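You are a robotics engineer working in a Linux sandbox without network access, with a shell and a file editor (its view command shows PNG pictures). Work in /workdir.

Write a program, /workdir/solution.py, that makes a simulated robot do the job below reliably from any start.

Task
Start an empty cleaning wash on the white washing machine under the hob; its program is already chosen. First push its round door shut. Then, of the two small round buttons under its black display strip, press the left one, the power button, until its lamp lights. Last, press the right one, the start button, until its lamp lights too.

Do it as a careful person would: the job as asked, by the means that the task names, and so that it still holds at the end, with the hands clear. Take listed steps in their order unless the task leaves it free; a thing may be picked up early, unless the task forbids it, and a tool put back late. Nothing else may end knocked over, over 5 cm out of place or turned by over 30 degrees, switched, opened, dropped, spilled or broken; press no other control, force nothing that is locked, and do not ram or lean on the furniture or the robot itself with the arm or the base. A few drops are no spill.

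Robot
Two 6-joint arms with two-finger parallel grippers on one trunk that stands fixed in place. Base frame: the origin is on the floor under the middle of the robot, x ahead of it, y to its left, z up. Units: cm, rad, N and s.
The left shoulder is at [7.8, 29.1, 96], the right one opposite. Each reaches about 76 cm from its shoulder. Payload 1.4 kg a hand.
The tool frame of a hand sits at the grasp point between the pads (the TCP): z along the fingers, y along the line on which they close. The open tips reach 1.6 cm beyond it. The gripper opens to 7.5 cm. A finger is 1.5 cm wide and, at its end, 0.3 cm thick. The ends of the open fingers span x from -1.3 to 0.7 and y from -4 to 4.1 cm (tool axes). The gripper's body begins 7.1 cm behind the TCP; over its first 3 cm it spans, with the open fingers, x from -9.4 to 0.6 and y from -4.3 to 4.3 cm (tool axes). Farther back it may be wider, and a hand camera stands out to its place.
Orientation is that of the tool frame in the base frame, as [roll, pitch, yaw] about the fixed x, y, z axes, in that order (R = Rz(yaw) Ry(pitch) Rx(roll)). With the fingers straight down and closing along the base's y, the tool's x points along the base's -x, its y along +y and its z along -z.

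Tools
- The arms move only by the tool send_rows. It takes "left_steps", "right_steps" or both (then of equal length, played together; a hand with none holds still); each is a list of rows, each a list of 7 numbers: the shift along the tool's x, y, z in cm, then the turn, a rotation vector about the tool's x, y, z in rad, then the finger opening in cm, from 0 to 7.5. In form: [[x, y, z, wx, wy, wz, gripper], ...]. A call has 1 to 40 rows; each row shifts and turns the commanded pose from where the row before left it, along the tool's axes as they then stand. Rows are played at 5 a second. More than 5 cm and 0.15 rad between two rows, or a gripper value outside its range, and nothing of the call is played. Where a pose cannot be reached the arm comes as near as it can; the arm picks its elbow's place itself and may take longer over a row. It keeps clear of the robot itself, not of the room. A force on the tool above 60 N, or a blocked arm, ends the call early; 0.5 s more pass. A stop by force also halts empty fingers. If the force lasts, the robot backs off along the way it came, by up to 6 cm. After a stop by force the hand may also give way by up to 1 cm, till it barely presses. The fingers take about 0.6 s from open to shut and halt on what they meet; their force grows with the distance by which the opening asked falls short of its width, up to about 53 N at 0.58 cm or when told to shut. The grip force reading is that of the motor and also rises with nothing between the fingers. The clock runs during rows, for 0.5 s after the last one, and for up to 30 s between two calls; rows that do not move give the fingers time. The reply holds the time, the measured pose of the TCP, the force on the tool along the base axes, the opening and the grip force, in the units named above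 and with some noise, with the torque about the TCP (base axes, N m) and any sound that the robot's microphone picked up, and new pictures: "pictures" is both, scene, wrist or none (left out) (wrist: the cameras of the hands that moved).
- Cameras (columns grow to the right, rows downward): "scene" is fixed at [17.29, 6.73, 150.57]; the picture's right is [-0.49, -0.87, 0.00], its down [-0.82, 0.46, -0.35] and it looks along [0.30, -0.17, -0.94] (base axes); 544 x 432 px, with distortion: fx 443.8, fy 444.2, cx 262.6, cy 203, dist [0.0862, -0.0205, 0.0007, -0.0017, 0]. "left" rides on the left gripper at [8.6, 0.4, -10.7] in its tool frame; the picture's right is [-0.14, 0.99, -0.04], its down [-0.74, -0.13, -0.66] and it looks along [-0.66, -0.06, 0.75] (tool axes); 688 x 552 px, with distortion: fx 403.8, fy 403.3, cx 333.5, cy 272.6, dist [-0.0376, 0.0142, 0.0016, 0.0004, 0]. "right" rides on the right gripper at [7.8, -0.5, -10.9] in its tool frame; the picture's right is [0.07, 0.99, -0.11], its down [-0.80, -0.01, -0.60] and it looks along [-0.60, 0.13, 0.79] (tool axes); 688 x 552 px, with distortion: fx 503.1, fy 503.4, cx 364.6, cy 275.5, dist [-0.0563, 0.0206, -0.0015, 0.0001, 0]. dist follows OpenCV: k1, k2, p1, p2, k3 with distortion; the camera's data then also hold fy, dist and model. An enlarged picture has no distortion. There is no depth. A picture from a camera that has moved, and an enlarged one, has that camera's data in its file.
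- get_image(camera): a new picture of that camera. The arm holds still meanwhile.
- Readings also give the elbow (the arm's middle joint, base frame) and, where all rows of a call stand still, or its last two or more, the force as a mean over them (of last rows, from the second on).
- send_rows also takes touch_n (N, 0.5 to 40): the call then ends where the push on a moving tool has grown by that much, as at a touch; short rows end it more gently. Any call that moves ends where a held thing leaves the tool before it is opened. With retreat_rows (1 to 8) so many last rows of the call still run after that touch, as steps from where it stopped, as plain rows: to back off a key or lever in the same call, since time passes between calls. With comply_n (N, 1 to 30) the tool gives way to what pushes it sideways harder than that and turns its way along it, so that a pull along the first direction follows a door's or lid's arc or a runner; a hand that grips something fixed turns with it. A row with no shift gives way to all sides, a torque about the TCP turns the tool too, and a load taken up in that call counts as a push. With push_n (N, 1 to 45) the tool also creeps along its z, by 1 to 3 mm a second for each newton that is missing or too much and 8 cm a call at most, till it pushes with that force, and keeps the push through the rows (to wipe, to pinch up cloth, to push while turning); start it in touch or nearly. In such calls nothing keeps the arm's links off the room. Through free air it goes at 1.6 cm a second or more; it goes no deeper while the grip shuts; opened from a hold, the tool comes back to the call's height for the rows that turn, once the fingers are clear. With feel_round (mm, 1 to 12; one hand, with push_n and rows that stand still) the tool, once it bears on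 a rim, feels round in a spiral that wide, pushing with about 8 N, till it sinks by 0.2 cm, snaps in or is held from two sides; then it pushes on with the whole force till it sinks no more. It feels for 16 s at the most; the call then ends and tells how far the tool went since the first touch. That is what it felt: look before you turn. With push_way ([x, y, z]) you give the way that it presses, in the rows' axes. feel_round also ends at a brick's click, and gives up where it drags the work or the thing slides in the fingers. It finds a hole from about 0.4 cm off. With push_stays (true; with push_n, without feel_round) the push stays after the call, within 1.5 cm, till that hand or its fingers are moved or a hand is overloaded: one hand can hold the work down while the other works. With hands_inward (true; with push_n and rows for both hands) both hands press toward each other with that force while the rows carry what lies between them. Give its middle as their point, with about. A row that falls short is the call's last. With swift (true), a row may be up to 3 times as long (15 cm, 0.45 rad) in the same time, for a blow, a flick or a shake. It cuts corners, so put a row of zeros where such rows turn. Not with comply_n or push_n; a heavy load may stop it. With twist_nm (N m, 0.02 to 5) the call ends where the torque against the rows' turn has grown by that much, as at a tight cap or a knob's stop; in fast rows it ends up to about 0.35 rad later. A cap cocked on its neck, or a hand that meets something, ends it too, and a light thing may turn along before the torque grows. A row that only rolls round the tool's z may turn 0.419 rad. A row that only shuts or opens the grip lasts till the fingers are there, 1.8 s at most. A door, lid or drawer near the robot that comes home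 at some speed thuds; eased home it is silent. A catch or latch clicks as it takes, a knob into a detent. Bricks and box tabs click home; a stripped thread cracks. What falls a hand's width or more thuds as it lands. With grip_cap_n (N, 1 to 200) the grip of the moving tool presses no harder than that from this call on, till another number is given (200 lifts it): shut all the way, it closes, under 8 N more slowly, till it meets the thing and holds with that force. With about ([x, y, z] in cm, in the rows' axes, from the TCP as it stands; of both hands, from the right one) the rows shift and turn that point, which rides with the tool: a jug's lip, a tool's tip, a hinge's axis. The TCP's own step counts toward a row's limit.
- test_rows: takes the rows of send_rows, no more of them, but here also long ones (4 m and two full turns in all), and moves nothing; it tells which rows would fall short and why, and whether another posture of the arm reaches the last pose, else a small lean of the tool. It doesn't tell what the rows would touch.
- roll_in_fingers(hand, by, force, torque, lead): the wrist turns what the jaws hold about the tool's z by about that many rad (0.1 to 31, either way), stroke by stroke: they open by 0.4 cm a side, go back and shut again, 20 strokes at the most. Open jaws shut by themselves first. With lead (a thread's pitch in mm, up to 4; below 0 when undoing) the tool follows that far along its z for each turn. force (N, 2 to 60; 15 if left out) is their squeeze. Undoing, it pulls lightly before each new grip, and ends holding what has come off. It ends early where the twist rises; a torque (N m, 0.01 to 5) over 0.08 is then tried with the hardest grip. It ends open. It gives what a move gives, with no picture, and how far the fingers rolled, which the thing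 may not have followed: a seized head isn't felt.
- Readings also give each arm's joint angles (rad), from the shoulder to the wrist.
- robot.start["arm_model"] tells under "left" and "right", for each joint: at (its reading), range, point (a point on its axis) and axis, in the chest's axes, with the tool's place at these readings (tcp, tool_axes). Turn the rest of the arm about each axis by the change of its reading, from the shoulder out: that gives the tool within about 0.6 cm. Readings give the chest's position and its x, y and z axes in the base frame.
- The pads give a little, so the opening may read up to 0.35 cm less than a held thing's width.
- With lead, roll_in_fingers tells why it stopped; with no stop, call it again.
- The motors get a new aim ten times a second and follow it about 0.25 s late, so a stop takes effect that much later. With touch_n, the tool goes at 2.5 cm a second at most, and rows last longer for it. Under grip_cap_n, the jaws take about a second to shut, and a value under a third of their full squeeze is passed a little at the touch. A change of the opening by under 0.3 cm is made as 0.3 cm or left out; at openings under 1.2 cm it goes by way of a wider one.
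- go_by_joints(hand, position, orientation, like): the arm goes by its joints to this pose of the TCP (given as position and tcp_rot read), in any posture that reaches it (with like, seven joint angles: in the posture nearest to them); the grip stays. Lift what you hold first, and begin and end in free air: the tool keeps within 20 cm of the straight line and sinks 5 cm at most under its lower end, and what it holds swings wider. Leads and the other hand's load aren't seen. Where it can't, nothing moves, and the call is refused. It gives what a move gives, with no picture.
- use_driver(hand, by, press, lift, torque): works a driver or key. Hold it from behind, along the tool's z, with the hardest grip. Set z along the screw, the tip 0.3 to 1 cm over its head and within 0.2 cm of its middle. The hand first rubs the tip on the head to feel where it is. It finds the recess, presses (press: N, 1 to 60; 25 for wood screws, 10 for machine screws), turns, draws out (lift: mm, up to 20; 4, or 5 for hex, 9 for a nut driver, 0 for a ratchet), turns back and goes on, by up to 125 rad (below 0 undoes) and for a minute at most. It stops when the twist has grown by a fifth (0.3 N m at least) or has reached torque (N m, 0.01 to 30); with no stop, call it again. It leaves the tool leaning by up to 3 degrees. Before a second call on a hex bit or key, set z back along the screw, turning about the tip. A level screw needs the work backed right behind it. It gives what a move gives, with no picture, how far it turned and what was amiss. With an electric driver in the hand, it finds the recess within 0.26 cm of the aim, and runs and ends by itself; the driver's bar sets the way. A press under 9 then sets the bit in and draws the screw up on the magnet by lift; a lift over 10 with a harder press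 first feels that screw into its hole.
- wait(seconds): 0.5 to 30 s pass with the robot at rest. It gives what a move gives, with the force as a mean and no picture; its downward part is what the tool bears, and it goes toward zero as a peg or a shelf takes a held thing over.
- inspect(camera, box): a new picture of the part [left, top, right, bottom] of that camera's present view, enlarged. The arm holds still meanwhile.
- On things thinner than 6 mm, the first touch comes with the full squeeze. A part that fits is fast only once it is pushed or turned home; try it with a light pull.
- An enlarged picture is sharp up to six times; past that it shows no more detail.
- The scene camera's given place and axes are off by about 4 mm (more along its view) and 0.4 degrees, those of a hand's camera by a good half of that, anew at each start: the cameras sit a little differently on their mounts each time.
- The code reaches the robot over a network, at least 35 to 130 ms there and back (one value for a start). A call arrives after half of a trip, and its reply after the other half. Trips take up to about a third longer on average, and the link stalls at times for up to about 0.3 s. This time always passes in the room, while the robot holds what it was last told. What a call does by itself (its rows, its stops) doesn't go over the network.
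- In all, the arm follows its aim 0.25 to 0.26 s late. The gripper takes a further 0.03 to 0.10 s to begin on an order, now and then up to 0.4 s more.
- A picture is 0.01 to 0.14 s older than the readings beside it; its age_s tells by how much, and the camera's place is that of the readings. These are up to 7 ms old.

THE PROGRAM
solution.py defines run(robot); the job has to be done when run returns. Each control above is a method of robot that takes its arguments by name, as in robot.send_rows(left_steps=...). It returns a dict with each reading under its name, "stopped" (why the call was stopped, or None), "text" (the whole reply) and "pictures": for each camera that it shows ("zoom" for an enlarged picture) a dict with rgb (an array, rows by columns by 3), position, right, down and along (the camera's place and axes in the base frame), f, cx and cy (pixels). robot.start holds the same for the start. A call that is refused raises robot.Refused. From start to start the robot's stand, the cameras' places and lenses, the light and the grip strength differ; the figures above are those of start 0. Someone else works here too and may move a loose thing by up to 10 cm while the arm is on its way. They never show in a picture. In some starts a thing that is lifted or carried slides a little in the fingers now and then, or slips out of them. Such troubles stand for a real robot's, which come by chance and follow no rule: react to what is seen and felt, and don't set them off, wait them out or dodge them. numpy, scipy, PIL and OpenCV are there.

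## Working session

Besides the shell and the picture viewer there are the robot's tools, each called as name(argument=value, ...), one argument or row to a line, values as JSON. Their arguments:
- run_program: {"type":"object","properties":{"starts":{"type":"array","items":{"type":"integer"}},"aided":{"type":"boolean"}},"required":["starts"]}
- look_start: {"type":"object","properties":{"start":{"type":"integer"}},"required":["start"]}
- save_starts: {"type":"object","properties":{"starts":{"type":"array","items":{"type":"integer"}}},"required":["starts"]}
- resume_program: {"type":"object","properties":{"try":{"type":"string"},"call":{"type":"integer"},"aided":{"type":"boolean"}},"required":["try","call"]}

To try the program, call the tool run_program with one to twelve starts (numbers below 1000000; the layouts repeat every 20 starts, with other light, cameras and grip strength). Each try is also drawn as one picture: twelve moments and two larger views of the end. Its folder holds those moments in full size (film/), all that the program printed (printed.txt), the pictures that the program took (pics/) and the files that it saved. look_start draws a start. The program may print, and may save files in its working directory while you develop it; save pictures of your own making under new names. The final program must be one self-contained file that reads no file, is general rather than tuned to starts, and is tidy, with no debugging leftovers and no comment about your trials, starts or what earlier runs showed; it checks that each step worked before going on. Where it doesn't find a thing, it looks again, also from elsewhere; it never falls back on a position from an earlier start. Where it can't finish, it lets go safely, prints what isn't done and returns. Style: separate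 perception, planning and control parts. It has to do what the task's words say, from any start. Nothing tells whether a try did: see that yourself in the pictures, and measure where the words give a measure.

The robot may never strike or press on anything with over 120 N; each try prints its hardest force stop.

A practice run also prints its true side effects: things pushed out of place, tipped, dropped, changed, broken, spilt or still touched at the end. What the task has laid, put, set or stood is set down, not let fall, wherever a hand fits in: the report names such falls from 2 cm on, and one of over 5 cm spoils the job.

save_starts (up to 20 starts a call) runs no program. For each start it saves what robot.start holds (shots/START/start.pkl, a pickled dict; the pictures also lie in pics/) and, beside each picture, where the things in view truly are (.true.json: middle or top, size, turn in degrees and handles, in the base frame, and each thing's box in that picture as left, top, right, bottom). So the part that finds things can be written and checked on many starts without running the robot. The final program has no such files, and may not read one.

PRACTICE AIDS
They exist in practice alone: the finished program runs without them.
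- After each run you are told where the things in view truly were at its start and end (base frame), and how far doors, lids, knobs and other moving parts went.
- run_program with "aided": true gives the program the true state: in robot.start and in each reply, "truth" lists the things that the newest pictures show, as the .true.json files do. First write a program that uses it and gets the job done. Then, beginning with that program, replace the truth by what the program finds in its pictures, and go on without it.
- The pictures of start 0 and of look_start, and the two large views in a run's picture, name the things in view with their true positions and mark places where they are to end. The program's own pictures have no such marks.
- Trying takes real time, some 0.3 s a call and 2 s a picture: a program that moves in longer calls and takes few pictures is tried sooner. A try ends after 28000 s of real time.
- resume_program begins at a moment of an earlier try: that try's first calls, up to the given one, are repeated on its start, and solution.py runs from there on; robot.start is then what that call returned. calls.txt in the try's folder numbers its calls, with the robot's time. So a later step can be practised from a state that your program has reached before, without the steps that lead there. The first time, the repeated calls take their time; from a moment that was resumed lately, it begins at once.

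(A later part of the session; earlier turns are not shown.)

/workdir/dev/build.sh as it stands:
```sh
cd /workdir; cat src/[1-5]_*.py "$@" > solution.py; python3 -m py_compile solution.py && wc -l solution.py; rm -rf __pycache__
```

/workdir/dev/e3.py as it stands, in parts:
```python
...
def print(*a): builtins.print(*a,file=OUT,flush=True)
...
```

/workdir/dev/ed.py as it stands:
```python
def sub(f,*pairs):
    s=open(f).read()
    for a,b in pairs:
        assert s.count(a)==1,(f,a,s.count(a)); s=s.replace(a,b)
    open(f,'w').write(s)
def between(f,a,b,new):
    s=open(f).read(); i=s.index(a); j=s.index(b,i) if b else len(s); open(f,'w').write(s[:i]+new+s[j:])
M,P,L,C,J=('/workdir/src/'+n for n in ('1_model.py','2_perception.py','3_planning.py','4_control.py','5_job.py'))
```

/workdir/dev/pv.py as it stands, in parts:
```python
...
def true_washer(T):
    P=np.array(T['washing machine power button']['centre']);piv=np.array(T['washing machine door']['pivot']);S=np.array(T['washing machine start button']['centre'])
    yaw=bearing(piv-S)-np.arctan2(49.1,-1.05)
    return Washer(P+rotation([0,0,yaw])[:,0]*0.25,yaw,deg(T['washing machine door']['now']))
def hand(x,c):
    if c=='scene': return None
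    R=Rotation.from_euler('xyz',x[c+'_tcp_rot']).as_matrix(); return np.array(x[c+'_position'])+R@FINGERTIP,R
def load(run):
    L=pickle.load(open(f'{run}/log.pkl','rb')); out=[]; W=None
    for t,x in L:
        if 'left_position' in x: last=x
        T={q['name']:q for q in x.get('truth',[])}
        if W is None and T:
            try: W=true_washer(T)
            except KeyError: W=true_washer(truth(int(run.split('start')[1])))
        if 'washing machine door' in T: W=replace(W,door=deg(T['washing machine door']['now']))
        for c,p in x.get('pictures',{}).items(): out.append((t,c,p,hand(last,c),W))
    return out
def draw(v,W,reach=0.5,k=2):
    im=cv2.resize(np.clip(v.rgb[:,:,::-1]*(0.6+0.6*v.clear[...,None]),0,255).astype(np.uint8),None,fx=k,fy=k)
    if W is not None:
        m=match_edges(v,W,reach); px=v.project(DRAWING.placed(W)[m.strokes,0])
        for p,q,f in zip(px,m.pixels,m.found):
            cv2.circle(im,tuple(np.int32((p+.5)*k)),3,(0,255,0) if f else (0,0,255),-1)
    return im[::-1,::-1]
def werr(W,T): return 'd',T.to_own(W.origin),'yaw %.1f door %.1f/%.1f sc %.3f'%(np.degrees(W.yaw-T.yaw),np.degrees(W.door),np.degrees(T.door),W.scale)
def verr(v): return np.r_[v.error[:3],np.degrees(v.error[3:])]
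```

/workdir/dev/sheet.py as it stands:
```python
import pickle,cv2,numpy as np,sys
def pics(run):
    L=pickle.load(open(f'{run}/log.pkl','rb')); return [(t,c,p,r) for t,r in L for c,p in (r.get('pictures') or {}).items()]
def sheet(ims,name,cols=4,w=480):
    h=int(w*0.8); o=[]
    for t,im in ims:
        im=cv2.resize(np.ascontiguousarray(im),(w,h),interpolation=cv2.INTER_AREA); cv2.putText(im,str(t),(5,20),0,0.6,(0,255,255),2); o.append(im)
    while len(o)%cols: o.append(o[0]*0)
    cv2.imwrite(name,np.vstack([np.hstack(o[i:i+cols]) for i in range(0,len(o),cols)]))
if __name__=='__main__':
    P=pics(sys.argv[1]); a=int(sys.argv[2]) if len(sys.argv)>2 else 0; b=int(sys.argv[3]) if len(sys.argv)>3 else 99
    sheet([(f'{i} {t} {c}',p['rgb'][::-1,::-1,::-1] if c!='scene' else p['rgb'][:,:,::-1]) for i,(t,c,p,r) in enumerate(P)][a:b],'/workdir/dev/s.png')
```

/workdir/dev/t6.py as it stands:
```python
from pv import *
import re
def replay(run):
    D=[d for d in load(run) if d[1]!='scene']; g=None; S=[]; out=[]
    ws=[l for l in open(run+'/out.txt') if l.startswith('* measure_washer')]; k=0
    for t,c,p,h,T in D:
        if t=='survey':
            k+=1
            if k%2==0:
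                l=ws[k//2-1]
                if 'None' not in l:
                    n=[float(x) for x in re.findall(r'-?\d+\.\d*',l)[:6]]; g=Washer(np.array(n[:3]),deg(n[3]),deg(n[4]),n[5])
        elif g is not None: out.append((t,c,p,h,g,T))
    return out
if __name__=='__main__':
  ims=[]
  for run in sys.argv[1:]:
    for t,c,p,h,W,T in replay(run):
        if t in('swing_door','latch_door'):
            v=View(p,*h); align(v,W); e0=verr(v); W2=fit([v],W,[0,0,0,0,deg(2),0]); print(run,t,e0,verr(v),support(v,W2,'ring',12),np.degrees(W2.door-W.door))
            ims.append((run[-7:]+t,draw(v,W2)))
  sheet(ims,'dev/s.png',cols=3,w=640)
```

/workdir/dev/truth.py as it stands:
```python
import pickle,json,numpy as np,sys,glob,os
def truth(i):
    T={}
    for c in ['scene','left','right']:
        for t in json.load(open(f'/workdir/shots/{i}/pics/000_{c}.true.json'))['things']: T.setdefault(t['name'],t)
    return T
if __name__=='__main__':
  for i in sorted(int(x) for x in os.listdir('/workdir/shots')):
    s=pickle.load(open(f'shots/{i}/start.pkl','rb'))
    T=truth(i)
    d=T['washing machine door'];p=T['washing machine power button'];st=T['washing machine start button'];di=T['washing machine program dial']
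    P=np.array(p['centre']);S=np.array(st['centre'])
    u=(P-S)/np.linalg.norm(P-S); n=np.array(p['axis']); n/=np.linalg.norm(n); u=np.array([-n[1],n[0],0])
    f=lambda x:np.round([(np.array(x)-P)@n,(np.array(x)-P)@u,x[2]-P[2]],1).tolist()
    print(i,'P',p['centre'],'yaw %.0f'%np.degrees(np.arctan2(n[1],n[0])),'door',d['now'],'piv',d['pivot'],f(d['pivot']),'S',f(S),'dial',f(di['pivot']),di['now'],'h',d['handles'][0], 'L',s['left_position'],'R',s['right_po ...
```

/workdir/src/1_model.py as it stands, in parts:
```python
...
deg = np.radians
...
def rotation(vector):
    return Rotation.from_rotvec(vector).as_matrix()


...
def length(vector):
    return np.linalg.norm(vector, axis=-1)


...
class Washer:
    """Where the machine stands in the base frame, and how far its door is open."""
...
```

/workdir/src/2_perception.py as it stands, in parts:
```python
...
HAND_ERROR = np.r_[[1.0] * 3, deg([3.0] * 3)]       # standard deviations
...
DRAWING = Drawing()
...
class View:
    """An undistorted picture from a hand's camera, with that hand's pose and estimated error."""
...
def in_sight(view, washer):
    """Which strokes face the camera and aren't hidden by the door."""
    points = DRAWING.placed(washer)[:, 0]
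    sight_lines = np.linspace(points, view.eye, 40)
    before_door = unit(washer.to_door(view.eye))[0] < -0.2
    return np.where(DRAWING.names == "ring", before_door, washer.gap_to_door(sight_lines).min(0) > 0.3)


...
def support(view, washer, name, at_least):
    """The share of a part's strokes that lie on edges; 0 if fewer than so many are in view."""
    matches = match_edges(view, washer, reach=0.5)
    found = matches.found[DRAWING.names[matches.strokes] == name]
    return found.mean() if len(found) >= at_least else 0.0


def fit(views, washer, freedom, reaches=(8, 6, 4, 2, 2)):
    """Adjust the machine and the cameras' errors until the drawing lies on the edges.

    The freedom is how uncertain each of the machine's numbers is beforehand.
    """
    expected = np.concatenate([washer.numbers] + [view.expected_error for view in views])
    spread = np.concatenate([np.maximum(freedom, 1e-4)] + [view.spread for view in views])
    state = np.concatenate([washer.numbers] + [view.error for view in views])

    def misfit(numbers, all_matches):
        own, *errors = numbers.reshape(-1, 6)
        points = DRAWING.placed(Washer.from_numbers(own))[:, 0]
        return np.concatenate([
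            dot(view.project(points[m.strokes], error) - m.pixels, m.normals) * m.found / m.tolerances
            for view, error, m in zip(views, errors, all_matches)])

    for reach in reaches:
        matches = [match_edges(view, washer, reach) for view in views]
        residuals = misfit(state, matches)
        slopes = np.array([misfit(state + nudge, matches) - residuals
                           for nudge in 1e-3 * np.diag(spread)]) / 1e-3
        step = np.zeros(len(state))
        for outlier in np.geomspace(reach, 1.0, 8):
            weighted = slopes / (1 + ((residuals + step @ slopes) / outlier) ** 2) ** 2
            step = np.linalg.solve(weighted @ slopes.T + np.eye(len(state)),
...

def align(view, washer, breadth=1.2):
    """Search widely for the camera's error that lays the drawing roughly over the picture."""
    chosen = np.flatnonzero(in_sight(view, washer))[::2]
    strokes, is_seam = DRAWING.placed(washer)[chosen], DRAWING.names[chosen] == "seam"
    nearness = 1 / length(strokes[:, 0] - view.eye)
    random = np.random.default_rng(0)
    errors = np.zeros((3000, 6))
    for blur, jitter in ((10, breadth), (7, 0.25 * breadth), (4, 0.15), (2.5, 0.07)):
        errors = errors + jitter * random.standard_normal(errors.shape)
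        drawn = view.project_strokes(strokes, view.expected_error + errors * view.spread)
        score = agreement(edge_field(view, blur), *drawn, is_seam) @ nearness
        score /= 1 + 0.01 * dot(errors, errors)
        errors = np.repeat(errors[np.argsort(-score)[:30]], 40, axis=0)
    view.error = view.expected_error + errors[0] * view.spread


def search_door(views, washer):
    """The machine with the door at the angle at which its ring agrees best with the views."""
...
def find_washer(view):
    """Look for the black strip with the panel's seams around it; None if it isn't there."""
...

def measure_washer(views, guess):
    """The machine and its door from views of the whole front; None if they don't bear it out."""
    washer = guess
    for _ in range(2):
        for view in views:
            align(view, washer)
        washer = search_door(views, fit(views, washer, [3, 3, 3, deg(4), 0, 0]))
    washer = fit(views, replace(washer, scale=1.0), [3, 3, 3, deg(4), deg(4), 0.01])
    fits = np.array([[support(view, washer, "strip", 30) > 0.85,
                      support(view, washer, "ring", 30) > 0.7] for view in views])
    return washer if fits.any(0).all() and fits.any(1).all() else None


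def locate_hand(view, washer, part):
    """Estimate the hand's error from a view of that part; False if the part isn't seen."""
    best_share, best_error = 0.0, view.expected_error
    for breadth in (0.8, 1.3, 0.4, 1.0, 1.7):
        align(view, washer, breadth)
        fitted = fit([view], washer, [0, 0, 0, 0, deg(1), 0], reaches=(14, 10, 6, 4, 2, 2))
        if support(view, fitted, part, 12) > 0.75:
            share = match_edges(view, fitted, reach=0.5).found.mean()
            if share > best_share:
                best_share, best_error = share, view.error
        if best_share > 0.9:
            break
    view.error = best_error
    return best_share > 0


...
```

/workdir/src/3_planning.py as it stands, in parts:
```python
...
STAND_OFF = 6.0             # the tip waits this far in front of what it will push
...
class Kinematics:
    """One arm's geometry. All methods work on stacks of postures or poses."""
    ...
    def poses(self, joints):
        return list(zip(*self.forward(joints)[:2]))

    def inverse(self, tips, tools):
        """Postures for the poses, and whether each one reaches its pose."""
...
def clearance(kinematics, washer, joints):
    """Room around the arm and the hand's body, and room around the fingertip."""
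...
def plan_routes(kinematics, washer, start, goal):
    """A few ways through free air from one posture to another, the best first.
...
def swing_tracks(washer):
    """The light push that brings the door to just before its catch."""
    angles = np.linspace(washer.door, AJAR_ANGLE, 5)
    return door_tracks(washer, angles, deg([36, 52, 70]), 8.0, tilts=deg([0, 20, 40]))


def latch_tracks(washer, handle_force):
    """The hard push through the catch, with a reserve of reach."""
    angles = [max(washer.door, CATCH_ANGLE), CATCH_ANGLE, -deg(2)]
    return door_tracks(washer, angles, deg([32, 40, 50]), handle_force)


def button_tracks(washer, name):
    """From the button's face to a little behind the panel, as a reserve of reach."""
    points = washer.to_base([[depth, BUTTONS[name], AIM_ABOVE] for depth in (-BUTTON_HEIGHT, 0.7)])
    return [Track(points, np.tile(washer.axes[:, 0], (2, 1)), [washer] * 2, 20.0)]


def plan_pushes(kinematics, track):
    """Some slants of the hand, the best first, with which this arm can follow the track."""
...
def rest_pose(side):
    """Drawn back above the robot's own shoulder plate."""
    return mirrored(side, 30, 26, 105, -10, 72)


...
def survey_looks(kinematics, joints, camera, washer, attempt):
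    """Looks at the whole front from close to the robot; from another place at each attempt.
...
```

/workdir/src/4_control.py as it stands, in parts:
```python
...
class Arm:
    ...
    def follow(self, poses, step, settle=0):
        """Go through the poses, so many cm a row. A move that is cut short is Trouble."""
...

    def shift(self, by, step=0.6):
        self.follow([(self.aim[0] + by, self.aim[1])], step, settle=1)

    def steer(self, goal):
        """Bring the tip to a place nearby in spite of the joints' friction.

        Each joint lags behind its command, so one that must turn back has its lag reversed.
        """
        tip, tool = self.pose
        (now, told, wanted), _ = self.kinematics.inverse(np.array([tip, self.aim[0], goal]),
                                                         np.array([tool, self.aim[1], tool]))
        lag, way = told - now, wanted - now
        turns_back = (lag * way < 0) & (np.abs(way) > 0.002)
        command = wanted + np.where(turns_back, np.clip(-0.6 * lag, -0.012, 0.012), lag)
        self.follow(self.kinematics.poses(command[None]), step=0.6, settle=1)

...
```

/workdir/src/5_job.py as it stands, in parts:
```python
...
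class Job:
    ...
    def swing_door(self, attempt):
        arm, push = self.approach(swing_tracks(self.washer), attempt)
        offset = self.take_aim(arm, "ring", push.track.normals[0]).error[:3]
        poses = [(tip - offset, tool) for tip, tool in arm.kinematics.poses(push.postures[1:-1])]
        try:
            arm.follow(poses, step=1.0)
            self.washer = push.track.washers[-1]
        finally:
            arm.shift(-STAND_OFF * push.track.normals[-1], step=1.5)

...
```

```bash
cd /workdir && head -40 runs/015_start10/out.txt | cut -c1-200; python3 - <<'E'
import pickle
L=pickle.load(open('runs/015_start10/log.pkl','rb'))
for t,r in L:
    if 'out of reach' in r['text']: print(t,r['text'], len(r['kw']['left_steps']))
E
grep -E "measure|find_w" runs/015_start11/out.txt | cut -c1-200; PYTHONDONTWRITEBYTECODE=1 python3 dev/sheet.py runs/015_start11 3 15
```

```text
find_machine right 1.4 [ 30.06 -25.87 104.9 ] F [ 1.  1. -0.]   [30.0, -0.0, -0.0]
find_machine left 3.8 [ 30.01  26.23 104.72] F [ 0.  1. -2.]   [30.0, -0.0, -0.0]
find_machine left 7.7 [33.13 16.02 96.93] F [ 4. -0.  2.]   [30.0, -0.0, -0.0]
* find_washer [ 56.1  -18.75  77.17] yaw -45.5 door 0.00 scale 1.000
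survey left 12.5 [ 26.89  17.02 102.77] F [-2.  2. -3.]   [30.0, -0.0, -0.0]
survey right 16.8 [ 31.74 -17.28  97.  ] F [-3. -2. -2.]   [30.0, -0.0, -0.0]
* measure_washer [ 55.52 -19.19  76.99] yaw -46.4 door 30.01 scale 0.999 (array([-0.08,  0.17, -0.1 ,  1.43,  2.57, -1.14]), [1.0, 1.0]) (array([ 0.08, -0.17,  0.13,  0.37, -1.4 ,  1.06]), [1.0, 0.0])
* survey True
swing_door right 24.4 [-12.69 -22.84  28.06] F [-0.  3.  3.]   [30.0, -0.0, -0.0]
swing_door left 31.4 [-26.76  12.24 -16.24] F [-0. -1.  3.]   [30.0, -0.0, -0.0]
* locate_hand swing_door True [-0.07 -0.24 -0.26  0.1   1.14 -0.35] 1.0
swing_door left 36.8 [ -7.18   3.58 -15.54] F [-5.  0.  6.]   [3.5, -0.0, -0.0]
swing_door left 38.2 [-13.1    3.89 -17.13] F [ 3. -0. -8.]   [3.4, -0.0, -0.0]
survey left 44.6 [-42.08   8.47  20.42] F [4. 1. 2.]   [3.4, -0.0, -0.0]
survey right 48.9 [-21.31 -18.98  20.3 ] F [1. 0. 2.]   [3.4, -0.0, -0.0]
* measure_washer [ 55.58 -19.09  77.03] yaw -46.3 door 3.44 scale 0.999 (array([-0.06,  0.08, -0.15,  1.21,  2.69, -1.53]), [1.0, 1.0]) (array([ 0.06, -0.08,  0.2 ,  0.43, -1.33,  1.1 ]), [1.0, 0.0])
* survey True
* door_is_shut False
latch_door right 55.7 [-12.65 -23.16  27.52] F [-1.  1. -2.]   [3.4, -0.0, -0.0]
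latch_door left 62.6 [-12.03   3.57 -15.97] F [-3.  0.  4.]   [3.4, -0.0, -0.0]
* locate_hand latch_door True [ 0.9   0.82 -1.21  3.17  1.64 -0.94] 1.0
latch_door left 65.1 [ -9.4    1.27 -16.19] F [-3.  0.  3.]   [3.4, -0.0, -0.0]
latch_door left 66.6 [ -6.81   1.45 -15.32] F [-3. -0.  2.]   [3.4, -0.0, -0.0]
_touch left 67.6 [ -6.66   1.38 -15.62] F [-4. -0.  7.]   [3.4, -0.0, -0.0]
_touch left 68.6 [ -6.37   1.35 -15.61] F [-4. -0.  5.]   [3.0, -0.0, -0.0]
_touch left 69.6 [ -6.07   1.32 -15.61] F [-7.  0.  7.]   [2.5, -0.0, -0.0]
_touch left 70.5 [ -5.92   1.31 -15.58] F [-12.  -0.   9.]   [2.3, -0.0, -0.0]
_touch left 71.5 [ -5.78   1.29 -15.59] F [-14.  -0.  11.]   [2.1, -0.0, -0.0]
_touch left 72.5 [ -5.62   1.28 -15.6 ] F [-22.  -0.  15.]   [1.8, -0.0, -0.0]
_touch left 73.5 [ -5.48   1.26 -15.61] F [-26.  -0.  18.]   [1.6, -0.0, -0.0]
_touch left 74.5 [ -5.13   1.19 -15.6 ] F [-26.  -0.  18.]   [1.0, -0.0, -0.0]
_touch left 75.4 [ -4.73   1.18 -15.63] F [-23.  -1.  17.] click  [0.3, -0.0, -0.0]
* pressed latch_door left True off [ 1.18 -0.17  0.09] give 2.3 [-23.  -1.  17.]
latch_door left 79.0 [-12.37   2.95 -17.1 ] F [ 3. -0. -5.]   [-0.0, -0.0, -0.0]
survey left 86.4 [-42.08   8.18  26.36] F [ 2. -0.  1.]   [-0.0, -0.0, -0.0]
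survey right 90.8 [-21.19 -19.21  20.07] F [ 1. -1.  0.]   [-0.0, -0.0, -0.0]
* measure_washer [ 55.57 -19.04  76.96] yaw -46.4 door 0.09 scale 1.000 (array([-0.08,  0.07, -0.13,  1.13,  2.66, -1.5 ]), [1.0, 1.0]) (array([ 0.08, -0.07,  0.13,  0.45, -1.35,  1.1 ]), [1.0, 0.88])
* survey True
* door_is_shut True
press_button_power right 97.5 [-12.71 -23.21  27.62] F [-1.  0. -3.]   [-0.0, -0.0, -0.0]
swing_door time: 38.2
left_position: [48.26, -5.76, 59.55]
left_tcp_rot: [-3.123, 1.464, 2.269]
left_force: [2.2, -2.4, -7.8]
left_ft_torque: [0.08, 0.09, 0.05]
left_width: 0.0
left_gripper_force: 41.9
left_joint angles: [0.625, 1.747, 0.0, 1.461, -1.527, 1.304, -0.028]
left_elbow: [28.71, 13.58, 91.39]
left hand out of reach, approached as far as the arm can: row 4 (row 4: joint 4 at its end (1 is at the shoulder); short by 0.8 cm and 0.0 rad)
right_position: [29.29, -25.94, 106.38]
right_tcp_rot: [-3.141, 0.32, -2.96]
right_force: [1.2, 2.1, 1.9]
right_ft_torque: [-0.03, -0.02, 0.02]
right_width: 0.0
right_gripper_force: 41.4
right_joint angles: [0.173, -0.206, 0.0, 1.663, 1.365, 1.569, -0.009]
right_elbow: [2.6, -30.6, 121.79]
left joints allow a turn about the tool's z of: [0.175, -2.094]
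chest position: [-0.01, 0.0, 95.98]
chest axes: [[1.0, 0.0, 0.0], [0.0, 1.0, 0.0], [0.0, 0.0, 1.0]] 5
* find_washer [ 53.39 -22.31  73.55] yaw -51.9 door 0.00 scale 1.000
* measure_washer None
* measure_washer [ 54.02 -22.36  75.79] yaw -50.3 door 30.07 scale 1.000 (array([-0.15, -0.  ,  0.67, -1.18, -6.32,  1.31]), [1.0, 1.0]) (array([ 0.14, -0.01, -0.59,  0.06,  3.72, -2.24]), [1.0, 0.0])
* measure_washer [ 54.09 -21.64  75.8 ] yaw -50.5 door 3.39 scale 1.001 (array([-0.25, -0.34,  0.46, -3.15, -5.43,  1.31]), [1.0, 1.0]) (array([ 0.26,  0.33, -0.4 , -1.17,  3.97, -2.48]), [1.0, 0.0])
* measure_washer [ 53.99 -21.69  75.84] yaw -50.5 door 0.06 scale 1.001 (array([ 0.18,  0.25, -0.5 , -1.17,  3.89, -2.19]), [1.0, 0.96]) (array([-0.18, -0.24,  0.49, -3.06, -5.48,  1.59]), [1.0, 1.0])
```

View /workdir/dev/s.png

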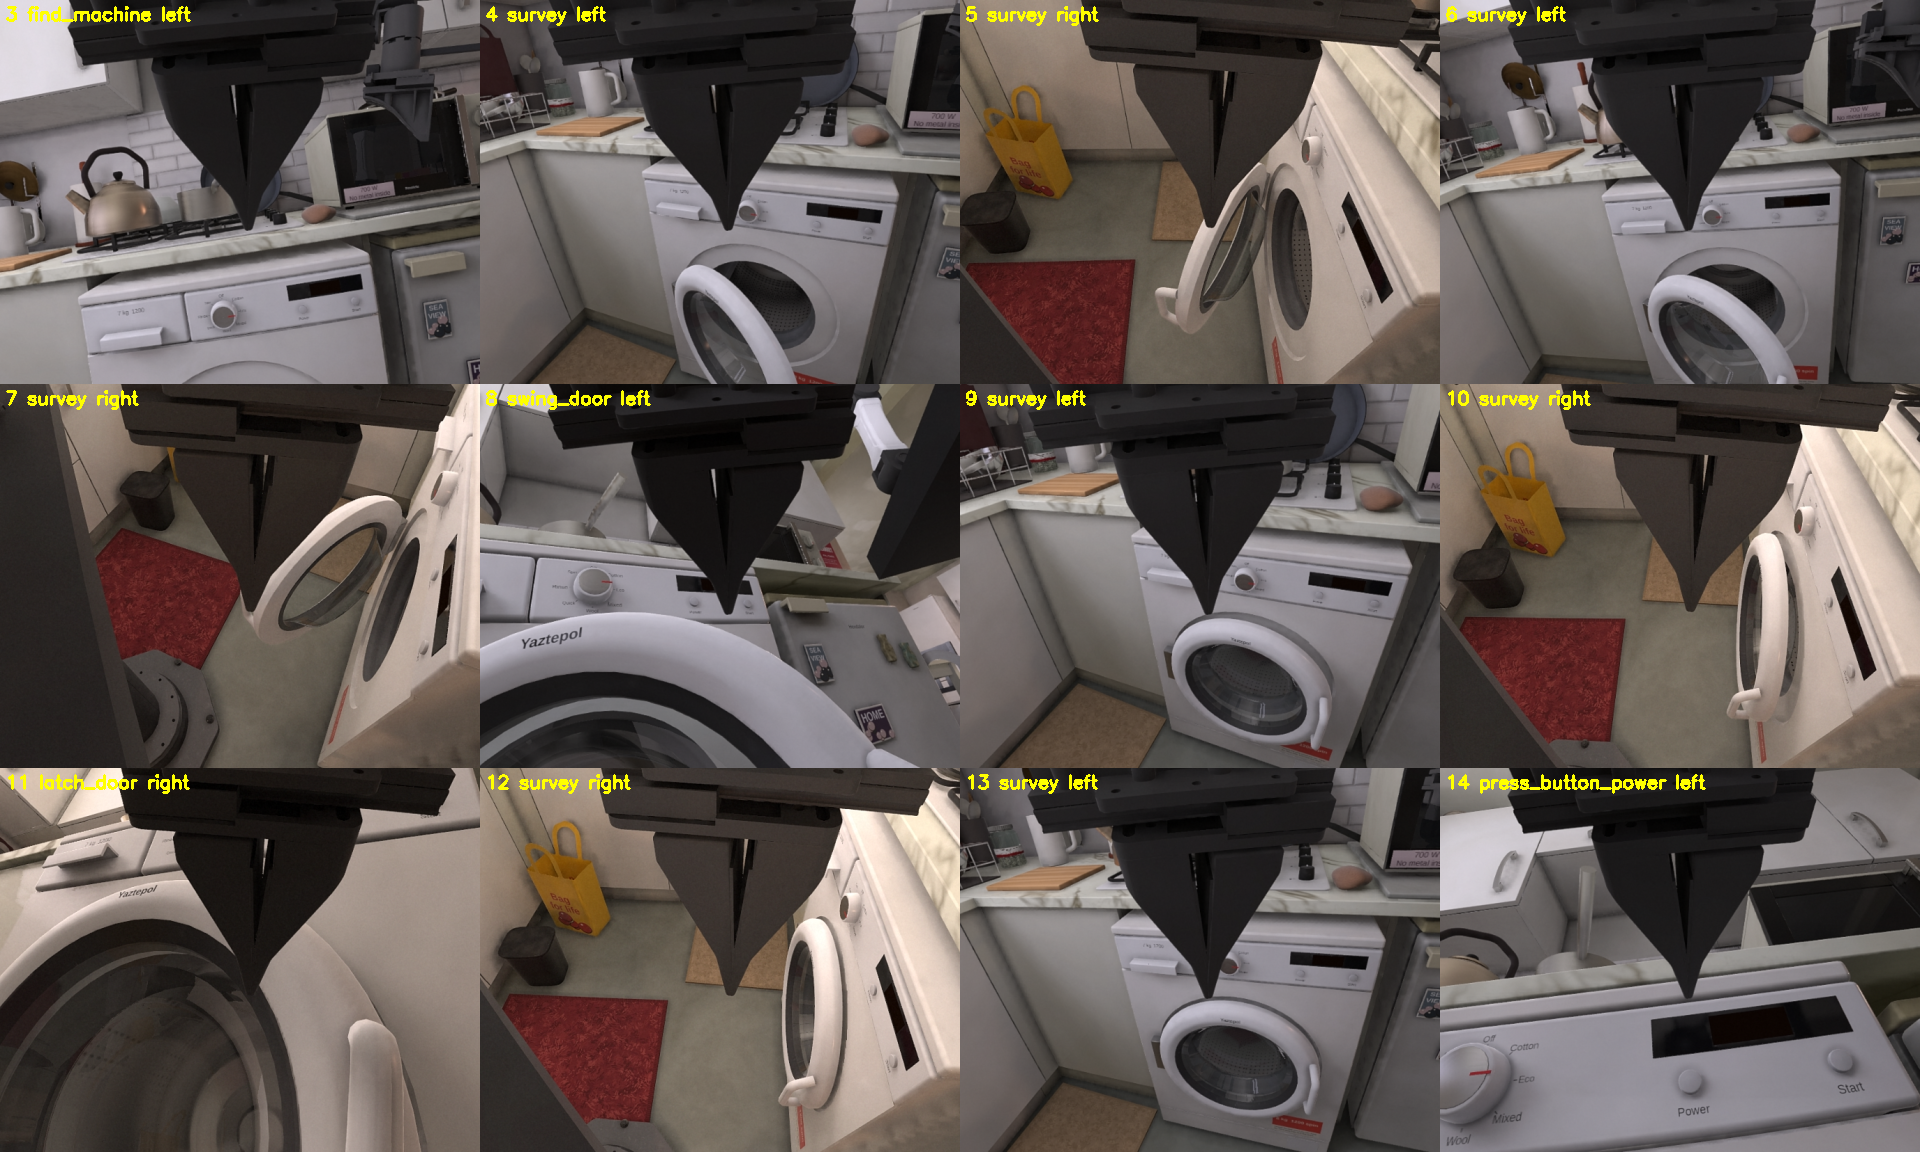

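```bash
cd /workdir && export PYTHONDONTWRITEBYTECODE=1 && cat > dev/t8.py <<'E'
from pv import *
D=[d for d in load(sys.argv[1]) if d[1]!='scene']
g=replace(find_washer(View(D[2][2],*D[2][3])),door=deg(20)); V=[View(d[2],*d[3]) for d in D[3:5]]; ims=[]; W=g
for _ in range(2):
    for v in V: align(v,W); ims.append(('al',draw(v,W)))
    W=search_door(V,fit(V,W,[3,3,3,deg(4),0,0])); print(*werr(W,D[3][4]),[verr(v) for v in V])
W=fit(V,W,[3,3,3,deg(4),deg(4),.01]); print(*werr(W,D[3][4]),[support(v,W,n,1) for v in V for n in('strip','ring')])
sheet(ims+[('fin',draw(v,W)) for v in V],'dev/s.png',cols=3,w=640)
for i in range(20): W=true_washer(truth(i)); print(i,W.origin,round(np.degrees(W.yaw)))
E
python3 dev/t8.py runs/015_start11
```

```text
d [ 2.66 -1.11 -2.34] yaw -1.7 door 20.0/30.0 sc 1.000 [array([-1.05,  2.78,  2.58,  3.82, -0.02,  0.37]), array([ 0.92, -2.45, -2.62, -0.84,  4.  , -4.41])]
d [ 2.93 -1.32 -2.45] yaw -2.1 door 20.0/30.0 sc 1.000 [array([-0.96,  2.66,  2.72,  3.99, -0.03,  0.02]), array([ 0.95, -2.62, -2.71, -0.83,  4.  , -4.77])]
d [ 1.85 -0.64 -2.15] yaw -3.4 door 16.9/30.0 sc 0.996 [np.float64(0.7096774193548387), np.float64(0.43333333333333335), np.float64(1.0), 0.0]
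0 [ 63.79 -11.86  75.7 ] -40
1 [ 59.2  -12.66  75.9 ] -39
2 [58.05  2.8  75.3 ] 0
3 [ 52.69 -13.47  76.8 ] -41
4 [ 55.2  -13.55  76.  ] -38
5 [ 53.19 -14.76  76.4 ] -41
6 [ 59.28 -16.88  75.1 ] -45
7 [ 52.97 -15.78  76.5 ] -46
8 [ 55.38 -22.17  75.2 ] -44
9 [ 57.88 -20.47  76.  ] -44
10 [ 55.67 -18.58  76.7 ] -46
11 [ 53.76 -22.49  76.2 ] -51
12 [ 55.79 -15.06  76.2 ] -39
13 [ 53.59 -10.67  75.6 ] -42
14 [ 48.56 -20.39  76.6 ] -51
15 [ 49.07 -19.89  75.4 ] -49
16 [ 56.29 -16.16  76.2 ] -40
17 [ 55.68 -11.17  75.3 ] -43
18 [ 46.35 -22.5   75.9 ] -52
19 [ 49.97 -18.98  76.2 ] -48
```

View /workdir/dev/s.png

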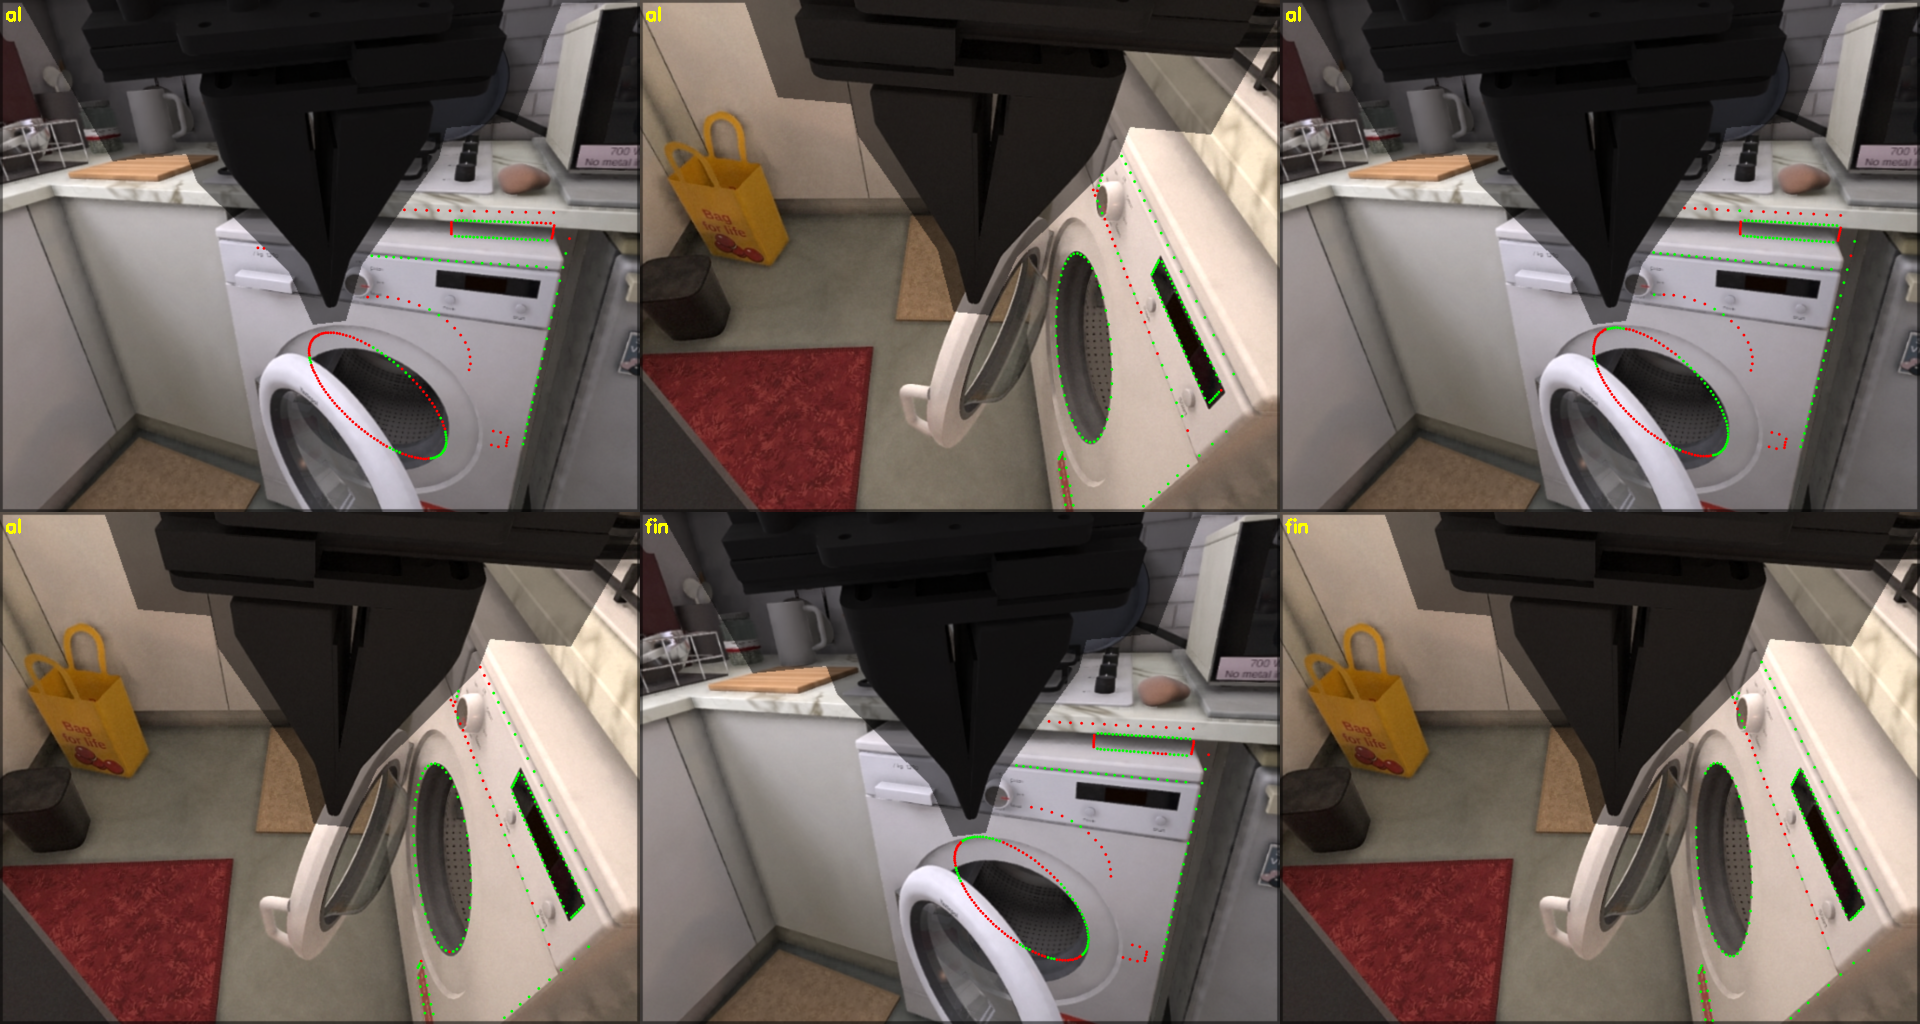

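```bash
cd /workdir && export PYTHONDONTWRITEBYTECODE=1 && python3 - <<'E'
from sys import path; path.insert(0,'dev')
from ed import *
sub(P,('def align(view, washer, breadth=1.2):','def align(view, washer, breadth, ignored=""):'),
('chosen = np.flatnonzero(in_sight(view, washer))[::2]','chosen = np.flatnonzero(in_sight(view, washer) & (DRAWING.names != ignored))[::2]'))
between(P,'def measure_washer','def locate_hand','''def measure_washer(views, guess):
    """The machine and its door from views of the whole front; None if they don't bear it out."""
    for breadth in (1.2, 1.8, 0.7):
        for view in views:
            align(view, guess, breadth, ignored="ring")
        washer = guess
        for scale_freedom in (0.0, 0.01):
            washer = replace(search_door(views, washer), scale=1.0)
            washer = fit(views, washer, [3, 3, 3, deg(4), deg(4), scale_freedom])
        fits = np.array([[support(view, washer, "strip", 30) > 0.85,
                          support(view, washer, "ring", 30) > 0.8] for view in views])
        if fits.any(0).all() and fits.any(1).all():
            return washer
    return None


''')
sub(P,('def fit(views, washer, freedom, reaches=(8, 6, 4, 2, 2)):','def fit(views, washer, freedom):'),('for reach in reaches:','for reach in (12, 8, 6, 4, 2, 2):'),(', reaches=(14, 10, 6, 4, 2, 2))',')'))
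sub('dev/t6.py',('align(v,W)','align(v,W,1.)'))
E
cat > dev/t9.py <<'E'
from pv import *
rng=np.random.default_rng(1); res=[]
def perturbed(p,h,ref,e):
    R=rotation(e[3:]).T@rotation(ref[3:]); tip=h[0]+ref[:3]-e[:3]
    return View(dict(p,position=tip+R@(np.array(p['position'])-h[0]),**{n:R@p[n] for n in('right','down','along')}),tip,R@h[1])
for run in sys.argv[1:]:
    A=load(run); S=[d for d in A if d[0]=='survey']
    for d in A:
        if d[0]=='find_machine':
            g=find_washer(View(d[2],*d[3]))
            if not g or length(g.origin-d[4].origin)>3: print(run,'find',g and werr(g,d[4]))
    for a,b in zip(S[::2],S[1::2]):
        V=[View(d[2],*d[3]) for d in (a,b)]; T=a[4]; t0=time.time(); W=measure_washer(V,T); dt=time.time()-t0
        if not W: print(run,'ref none'); continue
        for k in range(4):
            U=[perturbed(d[2],d[3],v.error,rng.standard_normal(6)*HAND_ERROR*[.6,.6,.6,1,1,1]) for d,v in zip((a,b),V)]
            g=Washer(T.origin+rng.standard_normal(3)*1.3,T.yaw+rng.standard_normal()*deg(2),rng.uniform(0,.6))
            X=measure_washer(U,g); e=abs(np.degrees(X.door-T.door)) if X else -1; res.append(e)
            if e<0 or e>0.5: print(run,'%.1f'%np.degrees(T.door),e,flush=True)
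r=np.array(res); print(len(r),'fail',(r<0).sum(),np.percentile(r[r>=0],[50,90,99,100]),dt)
E
(python3 dev/t9.py runs/014_start* runs/013_start2 > /tmp/a.txt & python3 dev/t9.py runs/015_start1* runs/012_start{1,18} > /tmp/b.txt; wait); cat /tmp/a.txt /tmp/b.txt
```

```text
runs/014_start22 ref none
84 fail 0 [0.07 0.15 0.18 0.18] 1.6243853569030762
88 fail 0 [0.06 0.14 0.17 0.17] 1.580333948135376
```

```bash
cd /workdir && export PYTHONDONTWRITEBYTECODE=1 && python3 - <<'E'
from sys import path; path.insert(0,'dev')
from ed import *
between(C,'    def shift(','    def steer(','''    def shift(self, by):
        """Shift the hand by that much, as nearly as the joints' ranges allow."""
        postures, _ = self.kinematics.inverse((self.aim[0] + by)[None], self.aim[1][None])
        self.follow(self.kinematics.poses(postures), step=1.5, settle=1)

''')
sub(J,('arm.shift(-STAND_OFF * push.track.normals[-1], step=1.5)','arm.shift(-STAND_OFF * push.track.normals[-1])'))
E
cat > dev/plans.py <<'E'
from pv import *
st=pickle.load(open('shots/0/start.pkl','rb')); K={s:Kinematics(st,s) for s in('left','right')}
Q={s:k.inverse(*[x[None] for x in rest_pose(s)])[0][0] for s,k in K.items()}; cam={s:View(st['pictures'][s],*hand(st,s)) for s in K}
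rng=np.random.default_rng(int(sys.argv[1]))
for i in range(30):
    lay=2 if i%4==0 else rng.integers(20); T=true_washer(truth(lay)); y=deg(rng.uniform(-7,7))
    W=Washer(rotation([0,0,y])@T.origin+rng.uniform(-1,1,3)*[4,4,1.5],T.yaw+y,deg(30)); o=[]
    for n,tr,w in(('swing',swing_tracks(W),W),('latch',latch_tracks(replace(W,door=deg(5)),42),replace(W,door=deg(5))),('pw',button_tracks(replace(W,door=0),'power'),replace(W,door=0)),('st',button_tracks(replace(W,door=0),'start'),replace(W,door=0))):
        c=[]
        for s,k in K.items():
            P=sorted((p for t in tr for p in plan_pushes(k,t)),key=lambda p:p.cost); p=next((p for p in P if plan_routes(k,w,Q[s],p.postures[0])),None); c.append('%.1f'%p.cost if p else '---')
        o.append(n+' '+'/'.join(c))
    print(lay,W.origin.round(),round(np.degrees(W.yaw)),*o,'rest room',[round(float(np.minimum(*clearance(K[s],W,Q[s][None]))[0]),1) for s in K],[len(survey_looks(K[s],Q[s],cam[s],W,0)) for s in K])
E
(python3 dev/plans.py 1 > /tmp/a.txt & python3 dev/plans.py 2 > /tmp/b.txt; wait); cat /tmp/a.txt /tmp/b.txt | sort -n
```

```text
0 [ 64. -14.  77.] -44 swing 0.5/1.6 latch ---/2.6 pw 0.6/1.1 st 0.6/0.9 rest room [22.7, 9.5] [8, 8]
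1 [ 55. -18.  77.] -42 swing 0.8/1.3 latch ---/2.5 pw 0.6/1.0 st 0.7/1.0 rest room [22.7, 6.7] [8, 8]
1 [60. -8. 77.] -34 swing 0.8/1.6 latch ---/2.4 pw 0.9/1.0 st 0.7/0.9 rest room [22.7, 8.1] [8, 8]
1 [61. -6. 75.] -34 swing 0.8/--- latch ---/2.7 pw 0.9/1.1 st 0.9/0.9 rest room [22.7, 8.0] [8, 8]
2 [54.  7. 75.] 7 swing 1.7/1.5 latch 2.5/2.5 pw 1.0/0.8 st 0.7/1.1 rest room [15.2, 21.6] [8, 8]
2 [54.  9. 75.] 6 swing 1.7/1.4 latch 2.8/2.6 pw 1.1/0.7 st 0.7/1.1 rest room [15.6, 21.4] [8, 8]
2 [55.  1. 75.] -5 swing 1.6/1.3 latch 3.3/2.3 pw 1.1/0.7 st 0.7/1.1 rest room [20.9, 15.6] [8, 8]
2 [55.  4. 76.] 4 swing 1.5/1.2 latch 2.5/2.1 pw 0.9/0.9 st 0.8/1.1 rest room [17.2, 21.5] [8, 8]
2 [56.  0. 75.] -1 swing 1.4/1.1 latch 2.6/2.1 pw 0.9/0.9 st 0.8/1.3 rest room [20.3, 18.8] [8, 8]
2 [56.  1. 75.] -4 swing 1.4/1.1 latch 2.9/2.3 pw 0.9/0.8 st 0.7/1.1 rest room [22.1, 18.0] [8, 8]
2 [57.  2. 74.] -3 swing 1.4/1.1 latch 3.0/2.4 pw 1.1/0.7 st 0.7/1.1 rest room [21.9, 18.7] [8, 8]
2 [57.  3. 74.] -2 swing 1.4/1.2 latch 2.9/2.4 pw 1.0/0.7 st 0.7/1.1 rest room [21.3, 19.7] [8, 8]
2 [57.  4. 74.] 4 swing 1.4/1.1 latch 2.5/2.5 pw 0.9/0.9 st 0.8/1.1 rest room [19.3, 22.7] [8, 8]
2 [57. 11. 76.] 5 swing 1.7/1.3 latch ---/2.8 pw 1.1/0.8 st 0.8/0.9 rest room [19.1, 22.7] [8, 8]
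2 [58.  1. 75.] -5 swing 1.4/1.1 latch 3.0/2.3 pw 0.9/0.7 st 0.7/1.1 rest room [22.7, 19.3] [8, 8]
2 [58.  2. 76.] -1 swing 1.4/0.9 latch 2.7/2.1 pw 0.9/0.7 st 0.8/1.1 rest room [22.7, 21.5] [8, 8]
2 [58.  4. 76.] -2 swing 1.4/1.0 latch 3.0/2.2 pw 0.9/0.7 st 0.7/1.1 rest room [22.3, 20.7] [8, 8]
2 [58. -0. 74.] -2 swing 1.1/1.0 latch 2.7/2.2 pw 0.9/0.9 st 0.8/1.2 rest room [22.6, 20.7] [8, 8]
2 [58. -2. 77.] -2 swing 1.2/0.9 latch 2.3/2.1 pw 0.7/0.9 st 0.8/1.1 rest room [22.7, 21.4] [8, 8]
2 [61.  3. 76.] -1 swing 1.1/0.9 latch 2.7/2.1 pw 0.9/0.7 st 0.8/0.9 rest room [22.7, 22.7] [8, 8]
2 [61.  8. 75.] 5 swing 1.3/1.1 latch 2.6/2.8 pw 0.9/0.7 st 0.8/0.9 rest room [22.6, 22.7] [8, 8]
2 [62.  0. 77.] 0 swing 0.9/0.8 latch 2.5/1.9 pw 0.7/0.7 st 0.8/1.1 rest room [22.7, 22.7] [8, 8]
2 [62.  5. 76.] 0 swing 1.2/1.0 latch 2.7/2.6 pw 0.9/0.7 st 0.8/0.9 rest room [22.7, 22.7] [8, 8]
3 [ 51. -19.  77.] -47 swing 0.8/1.4 latch ---/3.0 pw 0.9/1.2 st 0.7/1.2 rest room [22.7, 2.3] [8, 8]
4 [ 51. -17.  76.] -40 swing 1.0/1.2 latch ---/2.6 pw 0.9/1.1 st 0.7/1.1 rest room [22.7, 3.7] [8, 8]
4 [ 53. -12.  76.] -35 swing 1.2/1.4 latch ---/2.4 pw 1.0/1.1 st 0.9/1.0 rest room [22.7, 3.7] [8, 8]
4 [ 53. -14.  75.] -35 swing 1.1/1.2 latch ---/2.5 pw 0.9/1.0 st 0.7/1.0 rest room [22.7, 4.9] [8, 8]
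4 [ 58. -15.  76.] -39 swing 0.8/1.4 latch ---/2.4 pw 0.7/1.0 st 0.7/0.9 rest room [22.7, 8.0] [8, 8]
4 [57. -6. 76.] -33 swing 1.0/1.7 latch ---/2.5 pw 1.1/1.0 st 0.9/1.0 rest room [22.7, 5.1] [8, 8]
5 [ 49. -25.  77.] -48 swing 0.7/1.2 latch 3.0/2.6 pw 0.6/1.1 st 0.7/1.1 rest room [22.7, 5.9] [8, 8]
5 [ 50. -14.  76.] -44 swing 1.0/1.5 latch ---/3.3 pw 1.1/1.3 st 0.9/1.3 rest room [22.7, -0.8] [8, 8]
5 [ 53. -21.  78.] -47 swing 0.6/1.3 latch 3.1/2.6 pw 0.6/1.2 st 0.6/1.1 rest room [22.7, 5.4] [8, 8]
6 [ 58. -17.  74.] -42 swing 0.6/1.5 latch 3.0/2.4 pw 0.7/1.0 st 0.7/1.0 rest room [22.7, 8.1] [8, 8]
6 [ 59. -23.  75.] -52 swing 1.2/1.4 latch ---/2.5 pw 1.1/1.1 st 0.6/1.1 rest room [22.7, 9.6] [8, 8]
7 [ 56. -13.  76.] -44 swing 0.8/1.7 latch ---/2.8 pw 0.9/1.2 st 0.9/1.1 rest room [22.7, 3.5] [8, 8]
8 [ 55. -19.  74.] -41 swing 0.7/1.2 latch 3.1/2.4 pw 0.7/1.0 st 0.7/1.0 rest room [22.7, 7.9] [8, 8]
9 [ 55. -23.  77.] -43 swing 0.6/1.1 latch 2.9/2.3 pw 0.6/0.9 st 0.7/1.0 rest room [22.7, 9.9] [8, 8]
9 [ 56. -26.  76.] -47 swing 0.6/1.1 latch ---/2.3 pw 1.1/0.9 st ---/1.0 rest room [22.7, 11.8] [8, 8]
9 [ 58. -18.  77.] -45 swing 0.6/1.4 latch 2.7/2.4 pw 0.6/1.0 st 0.6/1.0 rest room [22.7, 8.3] [8, 8]
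9 [ 61. -12.  76.] -39 swing 0.6/1.6 latch 3.0/2.5 pw 0.6/1.0 st 0.7/0.9 rest room [22.7, 8.9] [8, 8]
10 [ 55. -22.  77.] -52 swing 0.5/1.5 latch 2.5/2.9 pw 0.6/1.2 st 0.6/1.1 rest room [22.7, 5.6] [8, 8]
10 [ 56. -23.  78.] -49 swing 0.5/1.3 latch 2.9/2.4 pw 0.6/1.1 st 0.6/1.0 rest room [22.7, 8.2] [8, 8]
11 [ 52. -25.  77.] -58 swing 0.6/1.4 latch 3.1/3.1 pw 0.6/1.2 st 0.6/1.2 rest room [22.7, 5.3] [8, 8]
11 [ 57. -19.  77.] -45 swing 0.6/1.3 latch 2.7/2.4 pw 0.6/1.1 st 0.6/1.0 rest room [22.7, 7.7] [8, 8]
12 [ 52. -16.  77.] -38 swing 1.0/1.2 latch ---/2.5 pw 0.9/1.0 st 0.7/1.0 rest room [22.7, 4.7] [8, 8]
12 [ 55. -11.  77.] -37 swing 1.0/1.5 latch ---/2.5 pw 0.9/1.1 st 0.8/1.0 rest room [22.7, 4.8] [8, 8]
12 [ 57. -16.  76.] -37 swing 0.8/1.3 latch ---/2.3 pw 0.7/0.9 st 0.7/1.0 rest room [22.7, 8.7] [8, 8]
13 [ 51. -16.  75.] -46 swing 0.8/1.6 latch ---/3.1 pw 0.9/1.3 st 0.9/1.3 rest room [22.7, 0.8] [8, 8]
13 [54. -8. 76.] -43 swing 0.9/--- latch ---/3.3 pw 1.1/1.4 st 1.1/1.3 rest room [22.7, -1.1] [8, 8]
13 [57. -7. 77.] -37 swing 1.0/1.7 latch ---/2.7 pw 1.0/1.2 st 0.9/1.0 rest room [22.7, 3.2] [8, 8]
15 [ 44. -28.  75.] -55 swing 0.7/1.4 latch ---/3.4 pw 0.7/1.2 st 1.3/1.3 rest room [22.7, 3.2] [8, 8]
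15 [ 45. -23.  75.] -51 swing 0.9/1.4 latch ---/3.5 pw 0.9/1.3 st 1.4/1.3 rest room [22.7, 0.5] [8, 8]
15 [ 46. -20.  76.] -47 swing 1.0/1.4 latch ---/3.2 pw 0.9/1.3 st 1.1/1.2 rest room [22.7, 0.7] [8, 8]
15 [ 53. -16.  76.] -49 swing 0.8/1.6 latch ---/3.2 pw 0.9/1.3 st 0.9/1.3 rest room [22.7, 1.5] [8, 8]
15 [ 54. -13.  74.] -43 swing 0.8/1.8 latch ---/2.9 pw 1.0/1.3 st 0.9/1.1 rest room [22.7, 1.8] [8, 8]
17 [ 59. -13.  76.] -43 swing 0.7/1.6 latch 3.0/2.6 pw 0.7/1.1 st 0.7/1.0 rest room [22.7, 6.5] [8, 8]
17 [53. -4. 74.] -38 swing 1.1/--- latch ---/3.5 pw 1.4/1.3 st 1.3/1.3 rest room [22.7, -2.2] [8, 8]
18 [ 49. -18.  75.] -50 swing 0.8/1.5 latch ---/3.4 pw 0.9/1.4 st 0.9/1.3 rest room [22.7, -0.1] [8, 8]
19 [ 45. -25.  77.] -54 swing 0.8/1.4 latch ---/3.5 pw 0.7/1.3 st 1.0/1.3 rest room [22.7, 1.6] [8, 8]
19 [ 53. -19.  78.] -47 swing 0.7/1.4 latch ---/2.8 pw 0.6/1.2 st 0.7/1.1 rest room [22.7, 4.0] [8, 8]
```

```bash
cd /workdir && sh dev/build.sh dev/spy.py
```

```text
1112 solution.py
```

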